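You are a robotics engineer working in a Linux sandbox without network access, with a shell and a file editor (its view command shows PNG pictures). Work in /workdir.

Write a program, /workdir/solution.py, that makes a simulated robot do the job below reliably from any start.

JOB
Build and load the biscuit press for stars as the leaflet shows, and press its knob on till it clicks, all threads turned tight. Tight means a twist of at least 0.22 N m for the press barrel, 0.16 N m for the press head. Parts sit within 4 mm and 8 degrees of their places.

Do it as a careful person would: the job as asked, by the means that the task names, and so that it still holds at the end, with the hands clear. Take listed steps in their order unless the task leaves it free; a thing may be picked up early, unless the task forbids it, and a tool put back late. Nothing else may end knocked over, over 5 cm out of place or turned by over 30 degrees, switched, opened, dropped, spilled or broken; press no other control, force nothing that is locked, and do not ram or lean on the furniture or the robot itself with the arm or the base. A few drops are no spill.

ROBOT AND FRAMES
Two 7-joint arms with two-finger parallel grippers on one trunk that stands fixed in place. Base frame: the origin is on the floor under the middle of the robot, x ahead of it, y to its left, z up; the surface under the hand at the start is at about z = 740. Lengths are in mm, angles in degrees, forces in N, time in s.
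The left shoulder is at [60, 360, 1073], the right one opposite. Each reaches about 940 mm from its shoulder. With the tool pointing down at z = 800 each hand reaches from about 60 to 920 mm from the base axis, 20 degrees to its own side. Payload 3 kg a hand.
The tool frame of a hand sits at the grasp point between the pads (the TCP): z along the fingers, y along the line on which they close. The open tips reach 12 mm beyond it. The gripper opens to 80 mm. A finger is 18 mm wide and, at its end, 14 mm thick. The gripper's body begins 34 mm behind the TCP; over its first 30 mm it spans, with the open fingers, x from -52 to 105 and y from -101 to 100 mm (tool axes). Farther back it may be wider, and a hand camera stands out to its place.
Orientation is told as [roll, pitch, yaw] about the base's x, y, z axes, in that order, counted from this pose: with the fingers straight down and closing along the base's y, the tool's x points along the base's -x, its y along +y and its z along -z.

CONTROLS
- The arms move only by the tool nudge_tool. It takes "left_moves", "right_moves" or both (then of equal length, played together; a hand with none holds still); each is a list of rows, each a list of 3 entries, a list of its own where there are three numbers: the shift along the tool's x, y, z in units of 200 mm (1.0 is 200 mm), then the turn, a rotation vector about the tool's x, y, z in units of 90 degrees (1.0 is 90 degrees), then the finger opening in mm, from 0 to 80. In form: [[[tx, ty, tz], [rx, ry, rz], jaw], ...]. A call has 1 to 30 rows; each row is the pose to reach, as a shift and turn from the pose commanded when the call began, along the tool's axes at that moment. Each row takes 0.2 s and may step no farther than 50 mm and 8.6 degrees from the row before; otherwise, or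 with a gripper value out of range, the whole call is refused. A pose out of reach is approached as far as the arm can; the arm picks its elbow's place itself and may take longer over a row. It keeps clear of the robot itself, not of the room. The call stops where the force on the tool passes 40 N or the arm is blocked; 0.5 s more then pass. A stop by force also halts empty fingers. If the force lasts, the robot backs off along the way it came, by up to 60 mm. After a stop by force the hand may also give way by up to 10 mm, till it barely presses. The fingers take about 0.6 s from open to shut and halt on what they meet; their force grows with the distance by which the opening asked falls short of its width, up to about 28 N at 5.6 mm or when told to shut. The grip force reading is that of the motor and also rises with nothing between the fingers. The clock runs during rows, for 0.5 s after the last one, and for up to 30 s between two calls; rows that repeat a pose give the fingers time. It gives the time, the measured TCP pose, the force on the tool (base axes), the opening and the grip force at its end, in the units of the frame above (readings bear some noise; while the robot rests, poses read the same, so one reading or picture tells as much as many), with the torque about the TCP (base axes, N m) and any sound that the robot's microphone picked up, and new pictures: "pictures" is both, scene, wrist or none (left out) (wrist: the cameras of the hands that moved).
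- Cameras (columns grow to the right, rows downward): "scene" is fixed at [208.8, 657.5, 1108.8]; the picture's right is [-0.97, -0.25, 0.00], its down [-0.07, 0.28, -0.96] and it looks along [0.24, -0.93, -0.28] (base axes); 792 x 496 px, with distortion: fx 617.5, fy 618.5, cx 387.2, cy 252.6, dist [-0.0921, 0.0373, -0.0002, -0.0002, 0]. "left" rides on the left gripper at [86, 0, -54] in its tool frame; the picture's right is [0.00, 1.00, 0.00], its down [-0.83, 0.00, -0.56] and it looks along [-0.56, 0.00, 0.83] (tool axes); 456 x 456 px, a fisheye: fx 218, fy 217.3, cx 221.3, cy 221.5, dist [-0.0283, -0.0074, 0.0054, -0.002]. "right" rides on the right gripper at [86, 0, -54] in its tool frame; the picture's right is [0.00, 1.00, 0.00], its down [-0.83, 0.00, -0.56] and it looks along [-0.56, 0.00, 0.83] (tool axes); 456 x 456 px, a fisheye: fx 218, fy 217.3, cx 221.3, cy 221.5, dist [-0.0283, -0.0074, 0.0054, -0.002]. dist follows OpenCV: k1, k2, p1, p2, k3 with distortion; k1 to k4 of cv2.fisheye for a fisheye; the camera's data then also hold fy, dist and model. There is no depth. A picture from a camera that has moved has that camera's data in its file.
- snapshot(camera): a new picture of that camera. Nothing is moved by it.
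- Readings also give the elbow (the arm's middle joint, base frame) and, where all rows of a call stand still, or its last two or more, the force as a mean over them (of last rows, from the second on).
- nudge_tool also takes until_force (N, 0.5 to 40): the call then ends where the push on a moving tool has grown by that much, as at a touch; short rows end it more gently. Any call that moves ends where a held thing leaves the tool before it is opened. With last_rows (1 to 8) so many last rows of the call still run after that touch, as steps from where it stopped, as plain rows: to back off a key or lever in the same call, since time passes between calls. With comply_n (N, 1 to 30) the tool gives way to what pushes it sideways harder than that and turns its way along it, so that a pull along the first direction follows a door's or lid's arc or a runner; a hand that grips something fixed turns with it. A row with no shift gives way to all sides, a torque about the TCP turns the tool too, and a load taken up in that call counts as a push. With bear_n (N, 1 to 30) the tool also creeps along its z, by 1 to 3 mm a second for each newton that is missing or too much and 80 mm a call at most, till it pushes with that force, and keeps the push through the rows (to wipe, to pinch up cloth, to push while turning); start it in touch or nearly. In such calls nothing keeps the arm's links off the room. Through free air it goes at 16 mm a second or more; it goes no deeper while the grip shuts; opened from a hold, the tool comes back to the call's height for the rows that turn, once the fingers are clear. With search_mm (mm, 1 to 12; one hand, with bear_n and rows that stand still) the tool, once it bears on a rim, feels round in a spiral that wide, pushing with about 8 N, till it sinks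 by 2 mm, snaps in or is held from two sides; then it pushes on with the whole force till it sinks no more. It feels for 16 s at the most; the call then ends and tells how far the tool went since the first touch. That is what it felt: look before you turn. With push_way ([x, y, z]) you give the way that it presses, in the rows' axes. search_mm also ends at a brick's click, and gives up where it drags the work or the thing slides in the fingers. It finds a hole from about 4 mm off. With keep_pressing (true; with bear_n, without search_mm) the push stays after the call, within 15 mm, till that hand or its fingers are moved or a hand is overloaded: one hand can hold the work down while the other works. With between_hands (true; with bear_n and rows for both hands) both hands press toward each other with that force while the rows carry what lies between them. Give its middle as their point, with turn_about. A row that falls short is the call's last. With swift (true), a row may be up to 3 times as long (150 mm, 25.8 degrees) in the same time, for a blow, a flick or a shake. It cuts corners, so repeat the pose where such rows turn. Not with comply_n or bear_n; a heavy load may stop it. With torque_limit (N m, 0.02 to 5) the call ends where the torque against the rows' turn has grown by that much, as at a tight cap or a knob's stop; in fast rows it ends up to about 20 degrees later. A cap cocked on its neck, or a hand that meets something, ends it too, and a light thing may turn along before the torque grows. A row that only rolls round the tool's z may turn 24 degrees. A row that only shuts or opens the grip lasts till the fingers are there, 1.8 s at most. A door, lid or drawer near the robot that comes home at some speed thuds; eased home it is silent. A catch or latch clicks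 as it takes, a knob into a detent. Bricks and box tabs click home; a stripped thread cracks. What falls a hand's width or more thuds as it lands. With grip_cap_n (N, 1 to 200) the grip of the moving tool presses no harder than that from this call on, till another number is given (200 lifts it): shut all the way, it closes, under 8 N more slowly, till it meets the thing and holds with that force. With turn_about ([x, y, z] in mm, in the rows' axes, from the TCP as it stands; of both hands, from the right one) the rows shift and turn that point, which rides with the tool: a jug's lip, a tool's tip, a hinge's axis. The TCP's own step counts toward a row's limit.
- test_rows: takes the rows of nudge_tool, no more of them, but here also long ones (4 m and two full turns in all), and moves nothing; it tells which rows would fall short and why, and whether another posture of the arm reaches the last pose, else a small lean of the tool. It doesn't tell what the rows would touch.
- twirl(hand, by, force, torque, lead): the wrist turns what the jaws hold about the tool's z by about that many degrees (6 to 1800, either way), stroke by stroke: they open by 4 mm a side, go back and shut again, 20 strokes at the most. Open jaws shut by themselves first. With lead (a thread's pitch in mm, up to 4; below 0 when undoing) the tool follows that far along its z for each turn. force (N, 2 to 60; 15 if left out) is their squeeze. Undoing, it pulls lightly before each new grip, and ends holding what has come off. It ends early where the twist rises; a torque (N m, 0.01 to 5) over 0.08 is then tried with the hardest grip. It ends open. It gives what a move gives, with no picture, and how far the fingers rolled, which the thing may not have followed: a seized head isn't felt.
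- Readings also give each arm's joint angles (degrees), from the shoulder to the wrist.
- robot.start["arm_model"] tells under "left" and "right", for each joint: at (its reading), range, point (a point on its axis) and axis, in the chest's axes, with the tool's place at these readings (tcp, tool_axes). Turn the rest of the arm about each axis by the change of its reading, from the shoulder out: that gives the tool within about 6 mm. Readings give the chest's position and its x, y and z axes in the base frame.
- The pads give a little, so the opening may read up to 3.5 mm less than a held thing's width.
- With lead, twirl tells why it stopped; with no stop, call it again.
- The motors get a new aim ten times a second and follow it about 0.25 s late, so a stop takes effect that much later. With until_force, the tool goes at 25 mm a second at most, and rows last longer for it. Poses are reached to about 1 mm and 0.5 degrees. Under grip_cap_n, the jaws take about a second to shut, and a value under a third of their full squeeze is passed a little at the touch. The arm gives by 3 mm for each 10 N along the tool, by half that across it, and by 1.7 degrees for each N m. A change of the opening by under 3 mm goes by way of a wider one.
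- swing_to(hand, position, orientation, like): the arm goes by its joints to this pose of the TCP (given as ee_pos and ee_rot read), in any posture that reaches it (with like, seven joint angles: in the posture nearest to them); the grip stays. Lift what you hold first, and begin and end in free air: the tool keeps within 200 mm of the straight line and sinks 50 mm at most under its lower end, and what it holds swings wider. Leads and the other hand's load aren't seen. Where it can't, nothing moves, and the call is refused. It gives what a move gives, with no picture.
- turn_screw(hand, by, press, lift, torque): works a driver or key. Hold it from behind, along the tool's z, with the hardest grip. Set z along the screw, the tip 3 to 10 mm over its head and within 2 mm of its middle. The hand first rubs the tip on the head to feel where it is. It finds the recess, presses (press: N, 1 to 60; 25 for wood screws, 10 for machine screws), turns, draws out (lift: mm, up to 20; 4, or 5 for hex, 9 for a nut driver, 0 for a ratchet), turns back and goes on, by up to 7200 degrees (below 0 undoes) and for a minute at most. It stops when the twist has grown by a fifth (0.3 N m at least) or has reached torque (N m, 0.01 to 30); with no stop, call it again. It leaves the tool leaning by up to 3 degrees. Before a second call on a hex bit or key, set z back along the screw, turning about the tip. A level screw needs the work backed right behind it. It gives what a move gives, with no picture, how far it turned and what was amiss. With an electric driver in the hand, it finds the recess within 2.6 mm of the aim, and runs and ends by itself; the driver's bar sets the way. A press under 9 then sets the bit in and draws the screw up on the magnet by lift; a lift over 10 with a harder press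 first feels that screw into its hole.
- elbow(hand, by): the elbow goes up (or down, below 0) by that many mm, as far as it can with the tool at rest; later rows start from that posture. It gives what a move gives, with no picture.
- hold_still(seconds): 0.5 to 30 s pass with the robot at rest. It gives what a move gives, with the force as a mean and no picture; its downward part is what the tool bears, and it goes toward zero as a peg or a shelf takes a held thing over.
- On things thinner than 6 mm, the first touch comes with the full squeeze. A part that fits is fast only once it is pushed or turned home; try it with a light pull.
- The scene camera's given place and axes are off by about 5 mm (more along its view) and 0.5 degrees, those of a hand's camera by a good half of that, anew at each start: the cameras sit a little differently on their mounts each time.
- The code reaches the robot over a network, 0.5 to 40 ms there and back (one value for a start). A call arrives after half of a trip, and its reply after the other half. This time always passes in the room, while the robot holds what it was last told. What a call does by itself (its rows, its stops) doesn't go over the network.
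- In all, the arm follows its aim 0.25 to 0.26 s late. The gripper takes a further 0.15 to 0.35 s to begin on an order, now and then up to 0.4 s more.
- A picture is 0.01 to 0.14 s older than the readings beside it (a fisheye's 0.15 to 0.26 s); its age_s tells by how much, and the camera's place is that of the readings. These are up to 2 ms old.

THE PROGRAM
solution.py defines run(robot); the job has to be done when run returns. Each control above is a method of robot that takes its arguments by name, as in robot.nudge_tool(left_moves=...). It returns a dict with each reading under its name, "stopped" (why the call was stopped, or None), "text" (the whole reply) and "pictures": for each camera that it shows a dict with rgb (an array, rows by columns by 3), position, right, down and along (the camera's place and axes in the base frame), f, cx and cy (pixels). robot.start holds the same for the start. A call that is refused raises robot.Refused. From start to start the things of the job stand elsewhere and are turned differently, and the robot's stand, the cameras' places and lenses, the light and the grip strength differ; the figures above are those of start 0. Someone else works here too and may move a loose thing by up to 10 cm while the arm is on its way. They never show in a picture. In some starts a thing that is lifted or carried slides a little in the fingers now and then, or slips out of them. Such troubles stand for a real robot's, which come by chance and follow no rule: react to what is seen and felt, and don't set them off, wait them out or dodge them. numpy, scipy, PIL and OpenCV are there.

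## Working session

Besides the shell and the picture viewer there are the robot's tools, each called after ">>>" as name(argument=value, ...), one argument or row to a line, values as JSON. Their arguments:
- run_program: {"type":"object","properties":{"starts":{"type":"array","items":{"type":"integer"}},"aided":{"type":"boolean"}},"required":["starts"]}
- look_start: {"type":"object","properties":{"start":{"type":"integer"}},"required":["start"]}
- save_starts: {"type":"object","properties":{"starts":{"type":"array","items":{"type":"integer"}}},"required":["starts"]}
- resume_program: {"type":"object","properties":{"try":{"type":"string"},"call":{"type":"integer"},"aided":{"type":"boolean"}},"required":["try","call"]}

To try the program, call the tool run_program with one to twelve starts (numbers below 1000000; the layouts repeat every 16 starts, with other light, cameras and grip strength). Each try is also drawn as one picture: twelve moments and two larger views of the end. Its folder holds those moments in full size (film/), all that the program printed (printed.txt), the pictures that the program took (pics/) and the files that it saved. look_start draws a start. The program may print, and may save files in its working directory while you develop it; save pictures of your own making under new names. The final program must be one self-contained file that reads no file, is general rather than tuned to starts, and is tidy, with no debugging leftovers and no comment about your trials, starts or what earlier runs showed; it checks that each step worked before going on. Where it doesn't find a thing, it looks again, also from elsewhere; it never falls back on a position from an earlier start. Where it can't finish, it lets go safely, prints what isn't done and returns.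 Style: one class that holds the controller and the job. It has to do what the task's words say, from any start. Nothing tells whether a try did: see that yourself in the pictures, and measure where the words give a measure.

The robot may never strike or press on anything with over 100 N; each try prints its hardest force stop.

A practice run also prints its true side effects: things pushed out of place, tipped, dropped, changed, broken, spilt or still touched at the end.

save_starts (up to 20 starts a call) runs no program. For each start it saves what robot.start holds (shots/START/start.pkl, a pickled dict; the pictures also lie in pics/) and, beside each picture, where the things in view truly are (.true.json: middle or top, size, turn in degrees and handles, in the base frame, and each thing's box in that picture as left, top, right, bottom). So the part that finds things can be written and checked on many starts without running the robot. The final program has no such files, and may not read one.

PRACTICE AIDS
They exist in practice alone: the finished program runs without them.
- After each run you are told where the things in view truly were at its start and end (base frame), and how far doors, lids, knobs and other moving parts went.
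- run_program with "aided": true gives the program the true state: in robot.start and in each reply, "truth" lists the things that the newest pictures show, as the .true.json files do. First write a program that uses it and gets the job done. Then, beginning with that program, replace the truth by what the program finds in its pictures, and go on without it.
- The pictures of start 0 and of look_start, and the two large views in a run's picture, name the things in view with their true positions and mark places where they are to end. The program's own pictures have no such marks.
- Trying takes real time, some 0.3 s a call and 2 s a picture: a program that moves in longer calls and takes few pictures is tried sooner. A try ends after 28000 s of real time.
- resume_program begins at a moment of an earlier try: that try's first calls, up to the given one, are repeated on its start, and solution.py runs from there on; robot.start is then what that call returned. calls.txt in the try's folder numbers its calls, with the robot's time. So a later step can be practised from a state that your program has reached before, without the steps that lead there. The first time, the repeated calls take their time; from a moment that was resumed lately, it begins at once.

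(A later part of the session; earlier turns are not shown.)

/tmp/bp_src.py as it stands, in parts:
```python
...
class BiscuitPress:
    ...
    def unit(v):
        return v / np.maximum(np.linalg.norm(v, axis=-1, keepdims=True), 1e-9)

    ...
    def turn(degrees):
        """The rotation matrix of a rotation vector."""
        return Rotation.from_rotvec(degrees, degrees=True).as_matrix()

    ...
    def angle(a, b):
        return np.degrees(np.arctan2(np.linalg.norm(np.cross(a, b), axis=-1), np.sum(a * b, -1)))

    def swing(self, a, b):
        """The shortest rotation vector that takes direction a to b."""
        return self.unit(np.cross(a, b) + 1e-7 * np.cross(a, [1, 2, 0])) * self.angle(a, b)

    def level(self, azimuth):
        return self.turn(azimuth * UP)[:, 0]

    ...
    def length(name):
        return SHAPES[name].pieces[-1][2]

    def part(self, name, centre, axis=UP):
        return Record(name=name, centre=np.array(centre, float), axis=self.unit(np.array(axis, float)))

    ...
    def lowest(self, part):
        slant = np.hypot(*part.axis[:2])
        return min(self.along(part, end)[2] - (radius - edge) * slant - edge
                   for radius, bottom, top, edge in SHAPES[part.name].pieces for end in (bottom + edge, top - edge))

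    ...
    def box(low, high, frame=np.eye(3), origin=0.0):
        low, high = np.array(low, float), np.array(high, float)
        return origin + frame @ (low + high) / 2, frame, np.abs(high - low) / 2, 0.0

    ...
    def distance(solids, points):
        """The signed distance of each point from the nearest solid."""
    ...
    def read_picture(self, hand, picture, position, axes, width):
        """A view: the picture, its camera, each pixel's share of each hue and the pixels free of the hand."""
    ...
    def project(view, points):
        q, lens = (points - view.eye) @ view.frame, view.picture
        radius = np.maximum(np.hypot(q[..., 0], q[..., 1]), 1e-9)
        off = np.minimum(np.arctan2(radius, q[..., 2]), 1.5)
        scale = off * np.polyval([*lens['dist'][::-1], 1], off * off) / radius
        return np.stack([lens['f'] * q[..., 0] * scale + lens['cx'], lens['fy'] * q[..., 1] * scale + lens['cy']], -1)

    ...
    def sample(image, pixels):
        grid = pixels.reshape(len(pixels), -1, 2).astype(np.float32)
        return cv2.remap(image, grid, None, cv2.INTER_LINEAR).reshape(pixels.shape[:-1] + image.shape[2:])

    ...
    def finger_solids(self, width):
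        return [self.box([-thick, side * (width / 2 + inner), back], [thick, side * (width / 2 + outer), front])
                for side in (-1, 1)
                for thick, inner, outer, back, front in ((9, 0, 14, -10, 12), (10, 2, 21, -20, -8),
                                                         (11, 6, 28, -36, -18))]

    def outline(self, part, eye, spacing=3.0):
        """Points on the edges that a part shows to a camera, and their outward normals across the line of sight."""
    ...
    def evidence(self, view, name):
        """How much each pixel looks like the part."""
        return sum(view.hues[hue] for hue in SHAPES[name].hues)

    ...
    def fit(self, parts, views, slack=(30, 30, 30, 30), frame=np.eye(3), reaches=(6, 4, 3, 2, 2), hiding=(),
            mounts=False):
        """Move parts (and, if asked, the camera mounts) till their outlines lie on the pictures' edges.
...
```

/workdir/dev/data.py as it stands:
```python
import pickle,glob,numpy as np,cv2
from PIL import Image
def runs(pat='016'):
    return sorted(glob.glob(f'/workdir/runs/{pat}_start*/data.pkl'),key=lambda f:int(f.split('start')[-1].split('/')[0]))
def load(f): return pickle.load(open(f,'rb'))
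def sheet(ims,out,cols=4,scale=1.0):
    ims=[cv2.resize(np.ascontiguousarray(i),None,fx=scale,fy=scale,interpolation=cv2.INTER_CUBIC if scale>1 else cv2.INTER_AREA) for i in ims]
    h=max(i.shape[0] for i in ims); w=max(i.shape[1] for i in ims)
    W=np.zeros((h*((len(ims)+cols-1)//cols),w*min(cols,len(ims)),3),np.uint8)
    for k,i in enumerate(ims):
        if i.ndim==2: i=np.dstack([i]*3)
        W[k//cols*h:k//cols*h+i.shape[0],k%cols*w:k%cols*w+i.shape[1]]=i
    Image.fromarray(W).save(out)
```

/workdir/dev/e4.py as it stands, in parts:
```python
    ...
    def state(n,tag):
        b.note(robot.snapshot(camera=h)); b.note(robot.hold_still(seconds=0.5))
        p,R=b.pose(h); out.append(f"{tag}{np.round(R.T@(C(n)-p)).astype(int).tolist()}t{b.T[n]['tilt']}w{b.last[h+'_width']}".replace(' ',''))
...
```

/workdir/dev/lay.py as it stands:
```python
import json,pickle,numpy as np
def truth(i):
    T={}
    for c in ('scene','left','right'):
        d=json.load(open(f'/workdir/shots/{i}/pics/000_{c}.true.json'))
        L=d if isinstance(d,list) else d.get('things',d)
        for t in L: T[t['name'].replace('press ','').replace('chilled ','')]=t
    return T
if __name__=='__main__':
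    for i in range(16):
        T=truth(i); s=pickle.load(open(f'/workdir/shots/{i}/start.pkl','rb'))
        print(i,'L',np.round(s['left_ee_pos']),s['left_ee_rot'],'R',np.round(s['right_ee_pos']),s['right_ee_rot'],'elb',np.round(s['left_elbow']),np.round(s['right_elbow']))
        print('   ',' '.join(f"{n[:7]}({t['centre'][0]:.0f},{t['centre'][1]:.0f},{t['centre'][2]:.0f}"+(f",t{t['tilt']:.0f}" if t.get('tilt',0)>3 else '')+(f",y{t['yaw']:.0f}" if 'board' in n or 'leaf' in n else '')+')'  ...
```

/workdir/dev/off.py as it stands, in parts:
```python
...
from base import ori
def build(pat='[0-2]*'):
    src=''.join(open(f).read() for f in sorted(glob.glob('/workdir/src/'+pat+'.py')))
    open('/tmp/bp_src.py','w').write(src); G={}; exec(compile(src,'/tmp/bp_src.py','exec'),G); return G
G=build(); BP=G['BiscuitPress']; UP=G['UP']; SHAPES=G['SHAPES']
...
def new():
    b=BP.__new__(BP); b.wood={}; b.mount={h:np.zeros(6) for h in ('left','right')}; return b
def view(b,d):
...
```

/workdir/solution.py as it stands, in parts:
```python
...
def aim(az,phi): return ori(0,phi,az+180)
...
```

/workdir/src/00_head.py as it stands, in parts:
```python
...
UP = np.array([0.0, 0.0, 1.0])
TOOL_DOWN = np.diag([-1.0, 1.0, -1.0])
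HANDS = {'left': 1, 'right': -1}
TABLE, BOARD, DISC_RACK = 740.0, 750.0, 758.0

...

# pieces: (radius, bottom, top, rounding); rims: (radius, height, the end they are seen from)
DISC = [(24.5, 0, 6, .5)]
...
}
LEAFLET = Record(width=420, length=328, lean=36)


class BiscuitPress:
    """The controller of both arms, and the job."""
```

View /workdir/tmp/a.png

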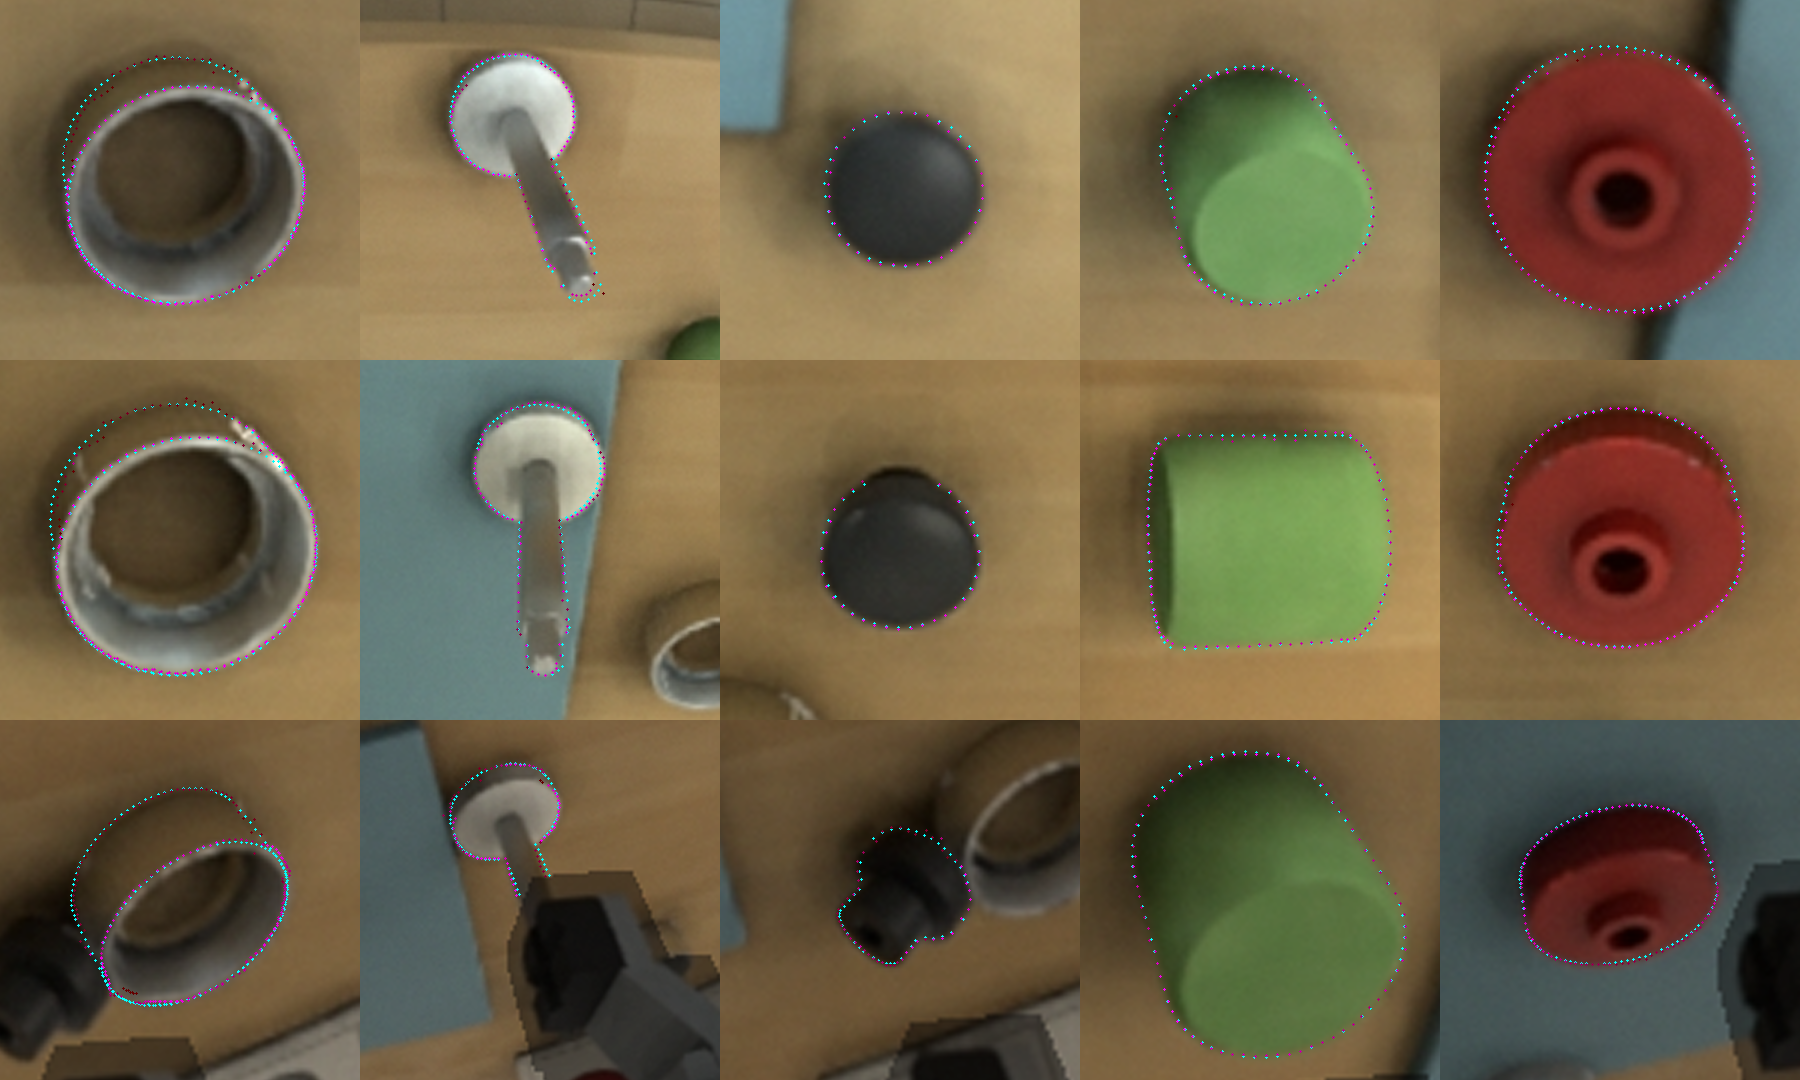

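```bash
cd /workdir/src; cat > 05_init.py <<'E'
    def __init__(self, robot):
        self.robot, self.state = robot, robot.start
        self.jaws = dict.fromkeys(HANDS, OPEN)
        self.held = dict.fromkeys(HANDS)
        self.mount = {hand: np.zeros(6) for hand in HANDS}
        self.wood = {}
        self.parts = {}
        self.room = [self.box([-2000, -2000, 0], [2000, 2000, TABLE])]
        self.body_points = self.surface_points(self.body_solids(), 12)

E
cat > 30_arm.py <<'E'
    # ------------------------------------------------------------ the arms' shape and reach

    def body_solids(self):
        """The hand without its fingers, in tool axes."""
        return [self.box([-19, -101, -60], [19, 101, -34]), self.box([-28, -101, -105], [28, 101, -60]),
                self.box([-52, -17, -84], [-28, 17, -44]), self.box([-30, 0, -150], [30, 90, -105]),
                self.box([-15, -14, -14], [15, 14, 14], self.turn([0, 50, 0]), [88, 0, -67]),
                self.box([-32, -9, -6], [32, 9, 6], self.turn([0, -23, 0]), [52, 0, -84])]

    @staticmethod
    def surface_points(solids, spacing):
        points = []
        for centre, frame, size, _ in solids:
            half = size if len(size) == 3 else size[[0, 0, 1]]
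            grid = np.array(list(product(*(np.linspace(-1, 1, int(2 * h / spacing) + 2) for h in half))))
            grid = grid[np.abs(grid).max(1) == 1]
            if len(size) == 2:
                grid[:, :2] *= (np.abs(grid[:, :2]).max(1) / np.maximum(np.hypot(*grid[:, :2].T), 1e-9))[:, None]
            points.append(centre + grid * half @ frame.T)
        return np.concatenate(points)

    def posture(self, hand, position, axes):
        """Elbow, wrist and the least margin to a joint's end (about in degrees) with the elbow up."""
        mirror = np.array([1, -HANDS[hand], 1])
        shoulder, tool = np.array([60, -360, 1073]), axes * mirror[:, None] * mirror
        flange = position * mirror - 207 * tool[..., 2]
        crank = self.unit(shoulder + 300 * UP - flange)
        for _ in range(5):
            wrist = flange + 88 * crank
            span = np.linalg.norm(wrist - shoulder, axis=-1, keepdims=True)
            way = (wrist - shoulder) / span
            hinge = self.unit(np.cross(UP, way))
            foot = np.clip((327 ** 2 - 393 ** 2 + span ** 2) / (2 * span), -327, 327)
            elbow = shoulder + foot * way + np.sqrt(327 ** 2 - foot ** 2) * np.cross(way, hinge)
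            forearm = self.unit(wrist - elbow)
            forearm = self.unit(forearm + 0.215 * np.cross(hinge, forearm))
            pivot = self.unit(np.cross(forearm, tool[..., 2]))
            crank = np.cross(pivot, tool[..., 2])
        bend = self.angle(forearm, tool[..., 2])
        spin = np.degrees(np.arctan2(-np.sum(crank * tool[..., 1], -1), np.sum(crank * tool[..., 0], -1)))
        margin = np.min([164 - self.angle(hinge, pivot), 164 - np.abs((spin + 225) % 360 - 180), 170 - bend,
                         2 * (bend - 8), 716 - span[..., 0], span[..., 0] - 230], 0)
        return elbow * mirror, wrist * mirror, margin

    def limbs(self, hand, position, axes):
        """Balls (centres, radii) that fill the arm from the hand to the elbow."""
        elbow, wrist, _ = self.posture(hand, position, axes)
        flange = position - np.outer([150, 180, 210, 240], axes[:, 2])
        return np.concatenate([flange, np.linspace(wrist, elbow, 8)]), np.array([50] * 4 + [62] * 8)

    def obstacles(self, hand, but=()):
        """The room, the parts and the other arm."""
        solids = self.room + [solid for name, part in self.parts.items() if name not in but
                              for solid in self.solids(part)]
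        other = self.other(hand)
        if other not in but:
            solids = solids + self.arm_solids(other, *self.pose(other), self.reading(other, 'width'))
        return solids

    def arm_solids(self, hand, position, axes, width):
        balls = [(centre, np.eye(3), np.full(3, radius), radius) for centre, radius in zip(*self.limbs(hand, position, axes))]
        return balls + [(position + axes @ centre, axes @ frame, size, edge)
                        for centre, frame, size, edge in self.body_solids() + self.finger_solids(width)]

    def clearance(self, hand, poses, width, solids, load=None):
        """The least gap between the solids and the arm, with its load, over some poses."""
        shape = [self.body_points, self.surface_points(self.finger_solids(width), 7)]
        shape = np.concatenate(shape + ([self.surface_points(self.solids(load), 10)] if load else []))
        least = np.inf
        for position, axes in poses:
            centres, radii = self.limbs(hand, position, axes)
            near = [solid for solid in solids if self.distance([solid], position - 60 * axes[:, 2]) < 240]
            least = min(least, self.distance(near, position + shape @ axes.T).min(),
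                        (self.distance(solids, centres) - radii).min())
        return least

    def margin(self, hand, poses):
        return self.posture(hand, np.array([p for p, _ in poses]), np.array([a for _, a in poses]))[2].min()

    # ------------------------------------------------------------ moving

    @staticmethod
    def other(hand):
        return 'left' if hand == 'right' else 'right'

    def reading(self, hand, what):
        return np.array(self.state[f'{hand}_{what}'], float)

    def pose(self, hand):
        axes = Rotation.from_euler('xyz', self.reading(hand, 'ee_rot'), degrees=True).as_matrix()
        return self.reading(hand, 'ee_pos'), axes @ TOOL_DOWN

    def line(self, start, end, step=40.0, long_way=False):
        """Poses from one pose to another, with the fingers' tilt and their spin changing evenly."""
        tilts = [self.swing(-UP, axes[:, 2]) for _, axes in (start, end)]
        flat = [self.turn(-tilt) @ axes for tilt, (_, axes) in zip(tilts, (start, end))]
        spin = Rotation.from_matrix(flat[1] @ flat[0].T).as_rotvec(degrees=True)[2]
        spin -= long_way * np.copysign(360, spin)
        count = 1 + int(max(np.linalg.norm(end[0] - start[0]) / step, (abs(spin) + np.linalg.norm(tilts[1] - tilts[0])) / 8))
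        return [(start[0] + (end[0] - start[0]) * t,
                 self.turn(tilts[0] + (tilts[1] - tilts[0]) * t) @ self.turn(spin * t * UP) @ flat[0])
                for t in np.arange(1, count + 1) / count]

    def rows(self, hand, poses):
        position, axes = self.pose(hand)
        return {hand + '_moves': [[(axes.T @ (p - position) / 200).tolist(),
                                   (Rotation.from_matrix(axes.T @ a).as_rotvec(degrees=True) / 90).tolist(),
                                   float(self.jaws[hand])] for p, a in poses]}

    def nudge(self, hand, poses, **options):
        """Play some poses. Returns whether a touch or twist that was asked for ended them early."""
        for first in range(0, len(poses), 20):
            batch = poses[first:first + 20]
            if first:
                batch = self.line(self.pose(hand), batch[0]) + batch[1:]
            self.state = self.robot.nudge_tool(**self.rows(hand, batch), **options)
            if self.held[hand] and self.reading(hand, 'width') < 4:
                name, self.held[hand] = self.held[hand].name, None
                raise LookupError(f'the {name} slipped out of the fingers')
            if self.state['stopped'] and not options.keys() & {'until_force', 'torque_limit'}:
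                raise LookupError(f'the {hand} arm was stopped: {self.state["stopped"]}')
            if self.state['stopped']:
                return True
        return False

    def move(self, hand, position, axes=None, step=40.0, **options):
        start = self.pose(hand)
        return self.nudge(hand, self.line(start, (position, start[1] if axes is None else axes), step), **options)

    def shift(self, hand, offset, step=40.0, **options):
        return self.move(hand, self.pose(hand)[0] + offset, None, step, **options)

    def settle(self, hand, position, axes, within=0.4):
        """Close in on a pose until the readings agree with it."""
        for _ in range(5):
            now = self.pose(hand)
            if np.linalg.norm(now[0] - position) < within and self.angle(now[1].T, axes.T).max() < 0.5:
                break
            self.move(hand, now[0] + 0.85 * (position - now[0]), axes, 15)

    def set_jaws(self, hand, opening):
        self.jaws[hand] = opening
        self.nudge(hand, [self.pose(hand)] * 2)

    def route(self, hand, goal, but=()):
        """Poses that lead to a goal by the lowest way that is clear of everything."""
        start, solids = self.pose(hand), self.obstacles(hand, but)
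        width, load = max(self.reading(hand, 'width'), self.jaws[hand]), self.held[hand]
        ends = min(self.clearance(hand, [pose], width, solids, load) for pose in (start, goal))
        ways = []
        for height in np.arange(min(start[0][2], goal[0][2]), 1110, 25):
            rise, fall = (((*position[:2], max(height, position[2])) + 0 * UP, axes) for position, axes in (start, goal))
            middle = (rise[0] + fall[0]) / 2
            upright = [(middle, self.turn(self.swing(axes[:, 2], -UP)) @ axes) for axes in (start[1], goal[1])]
            across = [self.line(rise, fall, long_way=long_way) for long_way in (False, True)]
            across += [self.line(rise, via) + self.line(via, fall, long_way=long_way)
                       for via in upright[:1] for long_way in (False, True)]
            across = max(across, key=lambda poses: min(self.margin(hand, poses), 25) - 0.2 * len(poses))
            gap = self.clearance(hand, across[:-1] or across, width, solids, load)
            ways.append((min(gap, 20) + min(self.margin(hand, across), 5), rise, across, fall))
            if gap >= 20 and self.margin(hand, across) >= 5:
                break
        _, rise, across, fall = max(ways, key=lambda way: way[0])
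        if self.clearance(hand, across, width, solids, load) < min(ends, 8) - 1:
            raise LookupError(f'the {hand} arm has no clear way')
        return self.line(start, rise, 30) + across + self.line(fall, goal, 30)

    def travel(self, hand, position, axes, but=()):
        """Go to a pose through free air, and keep the elbow up on the way."""
        poses = self.route(hand, (np.array(position, float), axes), but)
        for first in range(0, len(poses), 12):
            batch = poses[first:first + 12]
            self.nudge(hand, self.line(self.pose(hand), batch[0]) + batch[1:])
            self.raise_elbow(hand)

    def raise_elbow(self, hand):
        sag = self.posture(hand, *self.pose(hand))[0][2] - self.reading(hand, 'elbow')[2]
        if sag > 25:
            self.state = self.robot.elbow(hand=hand, by=float(sag))

    def park(self, hand):
        if self.reading(hand, 'ee_pos')[1] * HANDS[hand] < 310 or self.reading(hand, 'ee_pos')[2] < 1000:
            self.travel(hand, [400, 340 * HANDS[hand], 1030], TOOL_DOWN)

    def look(self, hand):
        self.nudge(hand, [self.pose(hand)], pictures='wrist')
        return self.read_picture(hand, self.state['pictures'][hand], *self.pose(hand), self.reading(hand, 'width'))

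E
sed -i 's/^TABLE, BOARD, DISC_RACK = 740.0, 750.0, 758.0/TABLE, BOARD, DISC_RACK = 740.0, 750.0, 758.0\nOPEN, SHUT = 80.0, 0.0/' 00_head.py
cat > ../dev/mk.sh <<'E'
#!/bin/bash
# usage: mk.sh [dev script]  -> solution.py
cd /workdir
if [ -n "$1" ]; then cat src/[0-8]*.py > solution.py; printf '\n\n' >> solution.py; cat dev/aid.py dev/$1 >> solution.py; else cat src/*.py > solution.py; fi
python3 -m py_compile solution.py
E
chmod +x ../dev/mk.sh
cat > ../dev/aid.py <<'E'
np.set_printoptions(precision=1,suppress=True,linewidth=200)
def short(n): return n.replace('press ','').replace('chilled ','').replace('nose ','')
def true(b,t):
    n=short(t['name']); ti=np.radians(t.get('tilt',0)); ya=np.radians(t['yaw'])
    return b.part(n,t['centre'],[np.sin(ti)*np.sin(ya),-np.sin(ti)*np.cos(ya),np.cos(ti)])
def truth(state): return {short(t['name']):t for t in state.get('truth') or []}
E
cat > ../dev/m1.py <<'E'
def run(robot):
    b=BiscuitPress(robot)
    b.raise_elbow=lambda h:None
    def rep(h,tag):
        p,R=b.pose(h); e,w,m=b.posture(h,p,R)
        print(tag,p,'q',b.reading(h,'joint angles').round(),'elb',b.reading(h,'elbow').round(),'est',e.round(),round(m))
    b.park('left'); b.park('right'); rep('left','park'); rep('right','park')
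    h='right'
    for p,az,phi in (([600,-300,1000],180,0),([600,-100,950],180,0),([600,-100,950],120,0),([600,-100,950],100,0),([600,-100,950],300,0),([600,-100,950],20,0),([400,-100,950],180,0),([500,0,960],145,43),([500,0,960],100,43),([500,0,960],55,43),([500,0,960],145,43),([500,0,960],55,43),([500,0,960],90,88),([500,0,960],-90,-28),([500,-200,960],-60,43),([500,200,960],180,0),([400,-340,1030],180,0)):
        b.travel(h,p,b.aim(az,phi)); rep(h,f'{az} {phi}')
    h='left'
    for p,az,phi in (([500,0,960],-90,88),([600,50,960],-70,75),([450,-50,960],-110,88),([400,340,1030],180,0)):
        b.travel(h,p,b.aim(az,phi)); rep(h,f'{az} {phi}')
E
../dev/mk.sh m1.py
```

```text
(no output)
```

>>> run_program(
  starts=[2],
)

```text
start 2: the program ran to its end; ended at 101 s after 42 calls; force stops 0; side effects: none; picture: runs/017_start2/film.png
truly, at the start (base frame, mm): nose ring middle [717.0, -196.0, 752.0], turned -93.0 degrees; star disc middle [584.0, 57.0, 761.0], turned 90.0 degrees; chilled green dough middle [623.0, 240.0, 760.0], turned -178.0 degrees; chilled pink dough middle [792.0, -84.0, 760.0], turned 124.0 degrees; press piston middle [625.0, -272.0, 798.0], turned 116.0 degrees; press barrel middle [884.0, -426.0, 765.0], turned 84.0 degrees; press head middle [537.0, -143.0, 753.0], turned -41.0 degrees; press knob middle [633.0, -146.0, 755.0], turned 15.0 degrees; cross disc middle [674.0, 56.0, 761.0], turned 90.0 degrees; disc board middle [675.0, 98.0, 749.0], turned -90.0 degrees; bar disc middle [764.0, 55.0, 761.0], turned 90.0 degrees; parts board middle [688.0, -363.0, 745.0], turned -94.0 degrees
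truly, at the end (base frame, mm): nose ring middle [717.0, -196.0, 752.0], turned -93.0 degrees; star disc middle [584.0, 57.0, 761.0], turned 90.0 degrees; chilled green dough middle [623.0, 240.0, 760.0], turned -178.0 degrees; chilled pink dough middle [792.0, -84.0, 760.0], turned 124.0 degrees; press piston middle [625.0, -272.0, 798.0], turned 116.0 degrees; press barrel middle [884.0, -426.0, 765.0], turned 84.0 degrees; press head middle [537.0, -143.0, 753.0], turned -41.0 degrees; press knob middle [633.0, -146.0, 755.0], turned 15.0 degrees; parts board middle [688.0, -363.0, 745.0], turned -94.0 degrees
] est [ -54. -366. 1379.] 71
180 0 [ 602.3 -301.9  997.9] q [  4.   4.   2. 124.  -0.  51.   6.] elb [ 166. -351. 1382.] est [ 166. -349. 1382.] 86
180 0 [600.6 -97.7 953. ] q [ 16.  17.  10. 115.  -4.  49.  28.] elb [ 218. -297. 1350.] est [ 213. -286. 1352.] 81
120 0 [598.  -99.4 949.5] q [ 23.  16.   3. 116.  -1.  48.  87.] elb [ 214. -290. 1354.] est [ 212. -286. 1353.] 33
100 0 [ 599.5 -100.5  949.7] q [ 26.  17.   0. 115.  -0.  48. 106.] elb [ 214. -287. 1353.] est [ 213. -286. 1353.] 13
300 0 [ 599.9 -101.   951.2] q [  1.  18.  26. 115. -10.  49. -88.] elb [ 229. -318. 1348.] est [ 213. -287. 1353.] 80
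20 0 [ 600.6 -100.4  949.7] q [  -9.   21.   37.  114.  -16.   50. -163.] elb [ 240. -341. 1345.] est [ 214. -286. 1352.] 35
180 0 [400.6 -99.  950.1] q [  3. -11.  35. 149.   9.  41.  31.] elb [  64. -311. 1396.] est [  85. -341. 1399.] 64
145 43 [499.8   0.  961.7] q [ -1.  25.  32. 108.  27.  72.  52.] elb [ 256. -318. 1329.] est [ 233. -269. 1335.] 74
100 43 [499.8   0.2 959.2] q [ -1.  11.  34. 129.  59.  40.  65.] elb [ 189. -317. 1368.] est [ 174. -290. 1371.] 57
55 43 [502.3  -0.7 957.5] q [  8.  11.  38. 129. 110.   1.  59.] elb [ 176. -292. 1371.] est [ 160. -266. 1370.] 0
145 43 [500.6   1.2 960.8] q [ -5.  27.  36. 108.  25.  71.  54.] elb [ 266. -326. 1322.] est [ 234. -268. 1334.] 74
55 43 [500.7   0.2 959.5] q [  6.  11.  40. 129. 110.   1.  58.] elb [ 176. -294. 1369.] est [ 158. -268. 1371.] 0
90 88 [501.2   0.3 959.9] q [-13.  23.  36. 133. 102.  68.  24.] elb [ 250. -355. 1338.] est [ 227. -295. 1346.] 56
-90 -28 [500.4   0.1 959.6] q [  4.   9.  32. 132.  38.  30. -85.] elb [ 174. -308. 1377.] est [ 159. -286. 1376.] 49
-60 43 [ 499.3 -198.5  960.2] q [  8.   0.  25. 140. -54.  58. -50.] elb [ 129. -312. 1392.] est [ 129. -315. 1389.] 99
180 0 [504.3 197.8 958.8] q [ 30.  39.  28.  84. -19.  62.  61.] elb [ 261. -200. 1276.] est [ 216. -164. 1284.] 68
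180 0 [ 398.  -346.6 1026.9] q [ -3. -35.   6. 159.   4.  56.  -0.] elb [ -56. -345. 1380.] est [ -54. -365. 1379.] 68
-90 88 [500.8  -0.4 959.7] q [ 34.  19. -14. 134. 110.  82.  27.] elb [ 216.  274. 1347.] est [ 227.  295. 1346.] 56
-70 75 [598.7  48.6 960.5] q [ 35.  17. -15. 128. 118.  59.  34.] elb [ 215.  280. 1351.] est [ 220.  301. 1352.] 48
-110 88 [448.6 -50.1 959. ] q [ 36.  23. -11. 127.  96.  89.  30.] elb [ 226.  253. 1333.] est [ 239.  273. 1333.] 70
180 0 [ 402.6  341.2 1031.4] q [ 15. -35. -12. 158.  -8.  57.  10.] elb [ -46.  405. 1377.] est [ -52.  366. 1380.] 74
```

```bash
cd /workdir/src; python3 - <<'E'
s=open('00_head.py').read()
a=s.index('# pieces'); b=s.index('LEAFLET')
s=s[:a]+'''# pieces: (radius, bottom, top, rounding); rims: (radius, height, the end it is seen from);
# tilts: how the part can come to rest
DISC = dict(pieces=[(24.5, 0, 6, .5)], rims=[], tilts=[0])
DOUGH = dict(pieces=[(20.5, 0, 40, 3)], rims=[], tilts=[0, 90])
SHAPES = {
    'star disc': Record(hues=['yellow'], **DISC),
    'cross disc': Record(hues=['blue'], **DISC),
    'bar disc': Record(hues=['purple'], **DISC),
    'green dough': Record(hues=['green'], **DOUGH),
    'pink dough': Record(hues=['pink'], **DOUGH),
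    'head': Record(hues=['red'], pieces=[(29, 0, 18, 1), (11, 18, 26, 1)], rims=[], tilts=[0, 90, 156, 180]),
    'knob': Record(hues=['dark'], pieces=[(11, 0, 15, .5), (18, 14, 30, 7)], rims=[], tilts=[0, 70, 125, 180]),
    'barrel': Record(hues=['pale'], pieces=[(25, 0, 110, .5)], rims=[], tilts=[0, 90]),
    'piston': Record(hues=['pale'], pieces=[(21, 0, 8, .5), (6, 8, 85, .5), (4, 85, 97, .5)], rims=[], tilts=[0, 100]),
    'ring': Record(hues=['pale'], pieces=[(29, 0, 24, .5)], rims=[(29, 24, 1)], tilts=[0]),
}
'''+s[b:]
s=s.replace("LEAFLET = Record(width=420, length=328, lean=36)","LEAFLET = Record(width=420, length=328, lean=36)\nCELL = 4.0\nGRID = np.stack(np.meshgrid(np.arange(240, 1300, CELL), np.arange(-900, 760, CELL), indexing='ij'), -1)")
open('00_head.py','w').write(s)
E
cat > 22_find.py <<'E'
    # ------------------------------------------------------------ finding things

    def chart(self, views, images, height, grid=GRID):
        """The mean of some images over a level plane, near views counting most."""
        points = np.dstack([grid, np.full(grid.shape[:2], height)])
        total = weights = 1e-3
        for view, image in zip(views, images):
            pixels = self.project(view, points)
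            weight = self.sample(view.free, pixels) * (300 / np.linalg.norm(points - view.eye, axis=-1)) ** 2
            total, weights = total + weight * self.sample(image, pixels), weights + weight
        return (total - 1e-3) / weights

    def map_room(self, views):
        """Find the table with the walls along it, the boards and the leaflet."""
        def patches(hue, height):
            mask = ndimage.binary_opening(self.chart(views, [view.hues[hue] for view in views], height) > 0.6, np.ones((3, 3)))
            labels, count = ndimage.label(mask)
            return sorted((GRID[labels == k + 1] for k in range(count)), key=len, reverse=True)

        table = np.concatenate([patch for patch in patches('ground', TABLE) if len(patch) * CELL ** 2 > 2e4])
        self.table = low, high = np.percentile(table, [0.05, 99.95], axis=0)
        self.room += [self.box([-2000, -2000, 0], [2000, low[1], 3000]), self.box([high[0], -2000, 0], [3000, 2000, 3000])]
        for patch in patches('teal', BOARD):
            if len(patch) * CELL ** 2 > 1e4:
                centre, size, yaw = cv2.minAreaRect(patch.astype(np.float32))
                half = np.array(size) / 2 + CELL
                self.room.append(self.box([*-half, TABLE], [*half, BOARD], self.turn(yaw * UP), [*centre, 0]))

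        paper = self.chart(views, [view.hues['pale'] + view.hues['dark'] for view in views], TABLE)
        cells = np.stack(np.meshgrid(*[np.arange(-70, 71) * CELL] * 2, [0], indexing='ij'), -1)[:, :, 0]
        found = []
        for yaw in range(-30, 31, 2):
            deep, wide = np.abs(cells @ self.turn(yaw * UP) - [15, 0, 0]).T[:2].swapaxes(1, 2)
            inside = (deep < 15) & (wide < LEAFLET.width / 2)
            around = ~inside & (np.abs((cells @ self.turn(yaw * UP))[..., 0]) < 30) & (wide < LEAFLET.width / 2 + 30)
            score = cv2.filter2D(paper, -1, inside / inside.sum() - around / around.sum())
            score[((GRID < low) | (GRID > high - [100, 0])).any(-1)] = 0
            found.append((score.max(), yaw, GRID.reshape(-1, 2)[score.argmax()]))
        score, yaw, foot = max(found, key=lambda entry: entry[0])
        if score > 0.4:
            frame, foot, side = self.turn(yaw * UP), np.array([*foot, TABLE]), LEAFLET.width / 2 + 5
            self.leaflet = [self.box([-2, -side, 0], [12, side, LEAFLET.length], frame @ self.turn([0, LEAFLET.lean, 0]), foot),
                            self.box([0, -side, 0], [220, side, 3], frame, foot)]
            self.room += self.leaflet
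        return score

    def seeds(self, name, views, near):
        """Places on the table where the pictures show the part's colour."""
        inside = ((GRID >= self.table[0]) & (GRID <= self.table[1])).all(-1)
        if near is not None:
            inside &= np.linalg.norm(GRID - near[:2], axis=-1) < 150
        if not inside.any():
            return []
        window = ndimage.find_objects(inside.astype(int))[0]
        grid, radius = GRID[window], max(piece[0] for piece in SHAPES[name].pieces)
        points = np.dstack([grid, np.full(grid.shape[:2], TABLE + 15)])
        chart = self.chart(views, [self.evidence(view, name) for view in views], TABLE + 18, grid)
        taken = [solid for part in self.parts.values() if part.name != name for solid in self.solids(part)]
        chart[(self.distance(self.leaflet, points) < 14) | (self.distance(taken, points) < 0) | ~inside[window]] = 0
        disc = cv2.getStructuringElement(cv2.MORPH_ELLIPSE, (2 * int(radius / CELL) + 1,) * 2)
        chart = cv2.filter2D(chart, -1, disc / disc.sum(), borderType=cv2.BORDER_CONSTANT)
        peaks = (chart == ndimage.maximum_filter(chart, 11)) & (chart > 0.08)
        return grid[peaks][np.argsort(-chart[peaks])][:8]

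    def resting(self, name, place):
        """The ways in which a part can rest at a place."""
        grounds = (TABLE, BOARD, DISC_RACK) if 'disc' in name else (TABLE, BOARD)
        for tilt in SHAPES[name].tilts:
            for azimuth in range(0, 180 if self.two_ended(name) else 360, 12 if self.length(name) > 50 else 30):
                part = self.part(name, [*place, 0], self.turn(tilt * self.level(azimuth)) @ UP)
                for ground in grounds:
                    yield self.part(name, [*place, ground - self.lowest(part)], part.axis)
                if tilt % 180 == 0:
                    break

    @staticmethod
    def two_ended(name):
        return len(SHAPES[name].pieces) == 1 and name != 'ring'

    def slide(self, part, views, offsets):
        """The offset at which the part's colour ends best at its outline, and how well."""
        total, count = 0, 10
        for view in views:
            points, normals = self.outline(part, view.eye, 5.0)
            points = np.concatenate([points - 2.5 * normals, points + 3.5 * normals])
            pixels = self.project(view, points)
            slopes = np.stack([self.project(view, points + axis) - pixels for axis in np.eye(3)], 1)
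            pixels = pixels + np.einsum('oa,pab->opb', offsets, slopes)
            inner, outer = np.split(self.sample(self.evidence(view, part.name), pixels), 2, 1)
            free = np.minimum(*np.split(self.sample(view.free, pixels), 2, 1))
            total, count = total + ((inner - outer) * free).sum(1), count + free.sum(1)
        best = np.argmax(total / count)
        return (total / count)[best], self.part(part.name, part.centre + offsets[best], part.axis)

    def nearest_views(self, views, point, count):
        seeing = [view for view in views if self.sample(view.free, self.project(view, point[None]))[0] > 0.5]
        return sorted(seeing, key=lambda view: np.linalg.norm(view.eye - point))[:count]

    def search(self, name, views, near=None):
        """The best match for a loose part in some views, or None."""
        span = np.arange(-1, 1.01, 0.1) * max(20, self.length(name) / 2.6)
        offsets, guesses = np.array(list(product(span, span, [0]))), []
        for place in self.seeds(name, views, near):
            seeing = self.nearest_views(views, np.array([*place, TABLE + 20]), 4)
            if len(seeing) > 1:
                guesses += [self.slide(part, seeing, offsets) + (seeing,) for part in self.resting(name, place)]
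        others = [solid for part in self.parts.values() if part.name != name for solid in self.solids(part)]
        found = []
        for _, guess, seeing in sorted(guesses, key=lambda entry: -entry[0]):
            if len(found) < 6 and all(np.linalg.norm(guess.centre - old.centre) > 12 or self.angle(guess.axis, old.axis) > 40
                                      for old, _ in found) and self.distance(others + self.leaflet, guess.centre) > 8:
                found.append((guess, self.fit([guess], seeing, (10, 10, 5, 10), reaches=(4, 3, 2, 2))[0]))
        return sorted((part for _, part in found), key=lambda part: -part.match)

E
sed -i 's/^        self.parts = {}$/        self.parts = {}\n        self.table, self.leaflet = None, []/' 05_init.py
python3 - <<'E'
s=open('/workdir/dev/off.py').read()
s=s.replace("def build(pat='[0-2]*')","def build(pat='[0-8]*')").replace("b=BP.__new__(BP); b.wood={}; b.mount={h:np.zeros(6) for h in ('left','right')}; return b","return BP(G['Record'](start={}))")
open('/workdir/dev/off.py','w').write(s)
E
cat > ../dev/t3.py <<'E'
from off import *
from lay import truth
for f in runs(sys.argv[1]):
    st=int(f.split('start')[-1].split('/')[0]); D=load(f); b=new(); V=[view(b,d) for d in D if d['tag']=='survey']; T={}
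    for v in V[::-1]: T.update(v.truth)
    t=time.time(); sc=b.map_room(V); print('start',st,'table',b.table.ravel(),'leaf',round(sc,2),b.leaflet and b.leaflet[0][0],b.leaflet and np.degrees(np.arctan2(*b.leaflet[1][1][1::-1,0])).round(),T.get('leaflet',{}).get('centre'),T.get('leaflet',{}).get('yaw'),round(time.time()-t,1))
    print('   boards',[(s[0][:2],s[2][:2]*2) for s in b.room[3:-2]],[T[n]['centre'] for n in T if 'board' in n])
    for n in SHAPES:
        t=time.time(); R=b.search(n,V); tr=true(b,T[n])
        if not R: print('   MISSING',n); continue
        p=b.parts[n]=R[0]; far=[q.match for q in R if np.linalg.norm(q.centre-p.centre)>20]
        an=b.angle(p.axis,tr.axis); an=min(an,180-an) if b.two_ended(n) else an
        print('   %-12s'%n,p.centre-tr.centre,round(an),'m %.2f next %.2f'%(p.match,max(far+[0])),round(time.time()-t,1))
E
cd ../dev; python3 t3.py 016
```

```text
start 1 table [ 332. -532. 1124.  652.] leaf 0.77 [834.92  65.44 869.74] 10.0 [829.0, 64.0, 873.0] -81.0 1.2
   boards [(array([ 528., -186.]), array([220., 240.])), (array([523.35, 302.16]), array([281.13, 192.98]))] [[530.0, -185.0, 745.0], [525.0, 306.0, 749.0]]
   star disc    [ 1.73 -4.23  0.2 ] 5 m 0.47 next 0.14 0.6
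   cross disc   [ 1.49 -4.88 -3.85] 6 m 0.43 next 0.00 0.3
   bar disc     [ 2.21 -3.29 -2.82] 9 m 0.55 next 0.00 0.3
   green dough  [ 1.37 -3.91 -1.05] 6 m 0.38 next 0.00 0.6
   pink dough   [ 2.22 -4.15 -4.42] 1 m 0.61 next 0.09 1.4
   head         [-0.1   1.49 -5.75] 156 m 0.65 next 0.00 3.6
   knob         [-0.6  -0.65  2.82] 3 m 0.44 next 0.00 9.2
   barrel       [497.82 733.18 -29.02] 90 m 0.13 next 0.12 8.9
   piston       [-0.39 -3.66  9.71] 3 m 0.36 next 0.21 20.7
   ring         [489.48 -84.99  15.53] 7 m 0.11 next 0.09 2.3
start 2 table [ 472. -732. 1272.  460.] leaf 0.77 [984.38 -95.51 869.74] -2.0 [978.0, -95.0, 873.0] -92.0 1.2
   boards [(array([ 685.53, -362.86]), array([224.86, 243.72])), (array([670.,  98.]), array([188., 276.]))] [[688.0, -363.0, 745.0], [675.0, 98.0, 749.0]]
   star disc    [-1.45  1.11  2.45] 6 m 0.52 next 0.00 0.6
   cross disc   [-0.41  0.85 -0.91] 6 m 0.51 next 0.00 0.4
   bar disc     [ 2.73 -0.84 -6.9 ] 8 m 0.51 next 0.00 0.4
   green dough  [-0.02 -1.2  -6.1 ] 1 m 0.58 next 0.00 1.5
   pink dough   [-2.02  0.48  2.72] 1 m 0.54 next 0.00 4.0
   head         [-1.71 -0.52 -6.09] 179 m 0.64 next 0.24 8.7
   knob         [-1.69 -0.58  2.01] 2 m 0.43 next 0.00 8.1
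   barrel       [ 0.56 -0.04  2.38] 1 m 0.52 next 0.19 8.1
   piston       [623.38 644.55 -47.76] 102 m 0.18 next 0.17 20.1
   ring         [550.9  605.91  -2.16] 11 m 0.12 next 0.12 1.1
start 3 table [ 280. -580. 1068.  612.] leaf 0.79 [771.89 110.5  869.74] 6.0 [767.0, 113.0, 873.0] -83.0 0.8
   boards [(array([ 485.24, -237.94]), array([242.78, 224.71])), (array([478., 248.]), array([192., 284.]))] [[488.0, -237.0, 745.0], [481.0, 248.0, 749.0]]
   star disc    [-2.33 -0.18  1.81] 5 m 0.67 next 0.14 0.5
   cross disc   [-3.37 -0.29  3.23] 4 m 0.39 next 0.00 0.2
   bar disc     [-1.88  1.12  1.77] 8 m 0.46 next 0.19 0.2
   green dough  [-0.71  0.43 -1.87] 2 m 0.55 next 0.00 1.2
   pink dough   [-3.    0.12  0.83] 2 m 0.47 next 0.00 1.7
   head         [-0.98 -1.   -0.77] 1 m 0.64 next 0.00 2.7
   knob         [-1.39 -2.09 -0.95] 6 m 0.51 next 0.00 4.6
   barrel       [-181.74  166.29    4.87] 2 m 0.14 next 0.09 11.9
   piston       [654.51 378.23 -38.64] 102 m 0.11 next 0.10 19.5
   ring         [348.16 238.34   3.8 ] 11 m 0.09 next 0.09 1.3
start 4 table [ 376. -632. 1160.  560.] leaf 0.77 [860.44 -44.   869.74] 0.0 [860.0, -43.0, 873.0] -90.0 0.8
   boards [(array([ 562., -280.]), array([224., 236.])), (array([576., 202.]), array([188., 280.]))] [[564.0, -280.0, 745.0], [580.0, 205.0, 749.0]]
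   star disc    [-2.09 -1.8  -1.04] 5 m 0.54 next 0.00 0.2
   cross disc   [-1.53 -0.65 -0.17] 3 m 0.47 next 0.00 0.3
   bar disc     [-1.17 -1.27 -0.71] 4 m 0.47 next 0.00 0.3
   green dough  [-3.23 -1.81 -1.84] 1 m 0.44 next 0.00 0.7
   pink dough   [-2.43 -1.68 -2.33] 4 m 0.51 next 0.08 1.7
   head         [ 0.81 -0.66 -0.82] 2 m 0.75 next 0.00 2.2
   knob         [ 1.84  0.63 -3.83] 80 m 0.31 next 0.00 12.8
   barrel       [ 0.11  0.22 -0.89] 0 m 0.30 next 0.13 11.4
   piston       [417.03 233.71 -34.12] 98 m 0.17 next 0.14 17.6
   ring         [ 308.85 -104.02   -3.33] 11 m 0.11 next 0.10 1.1
```

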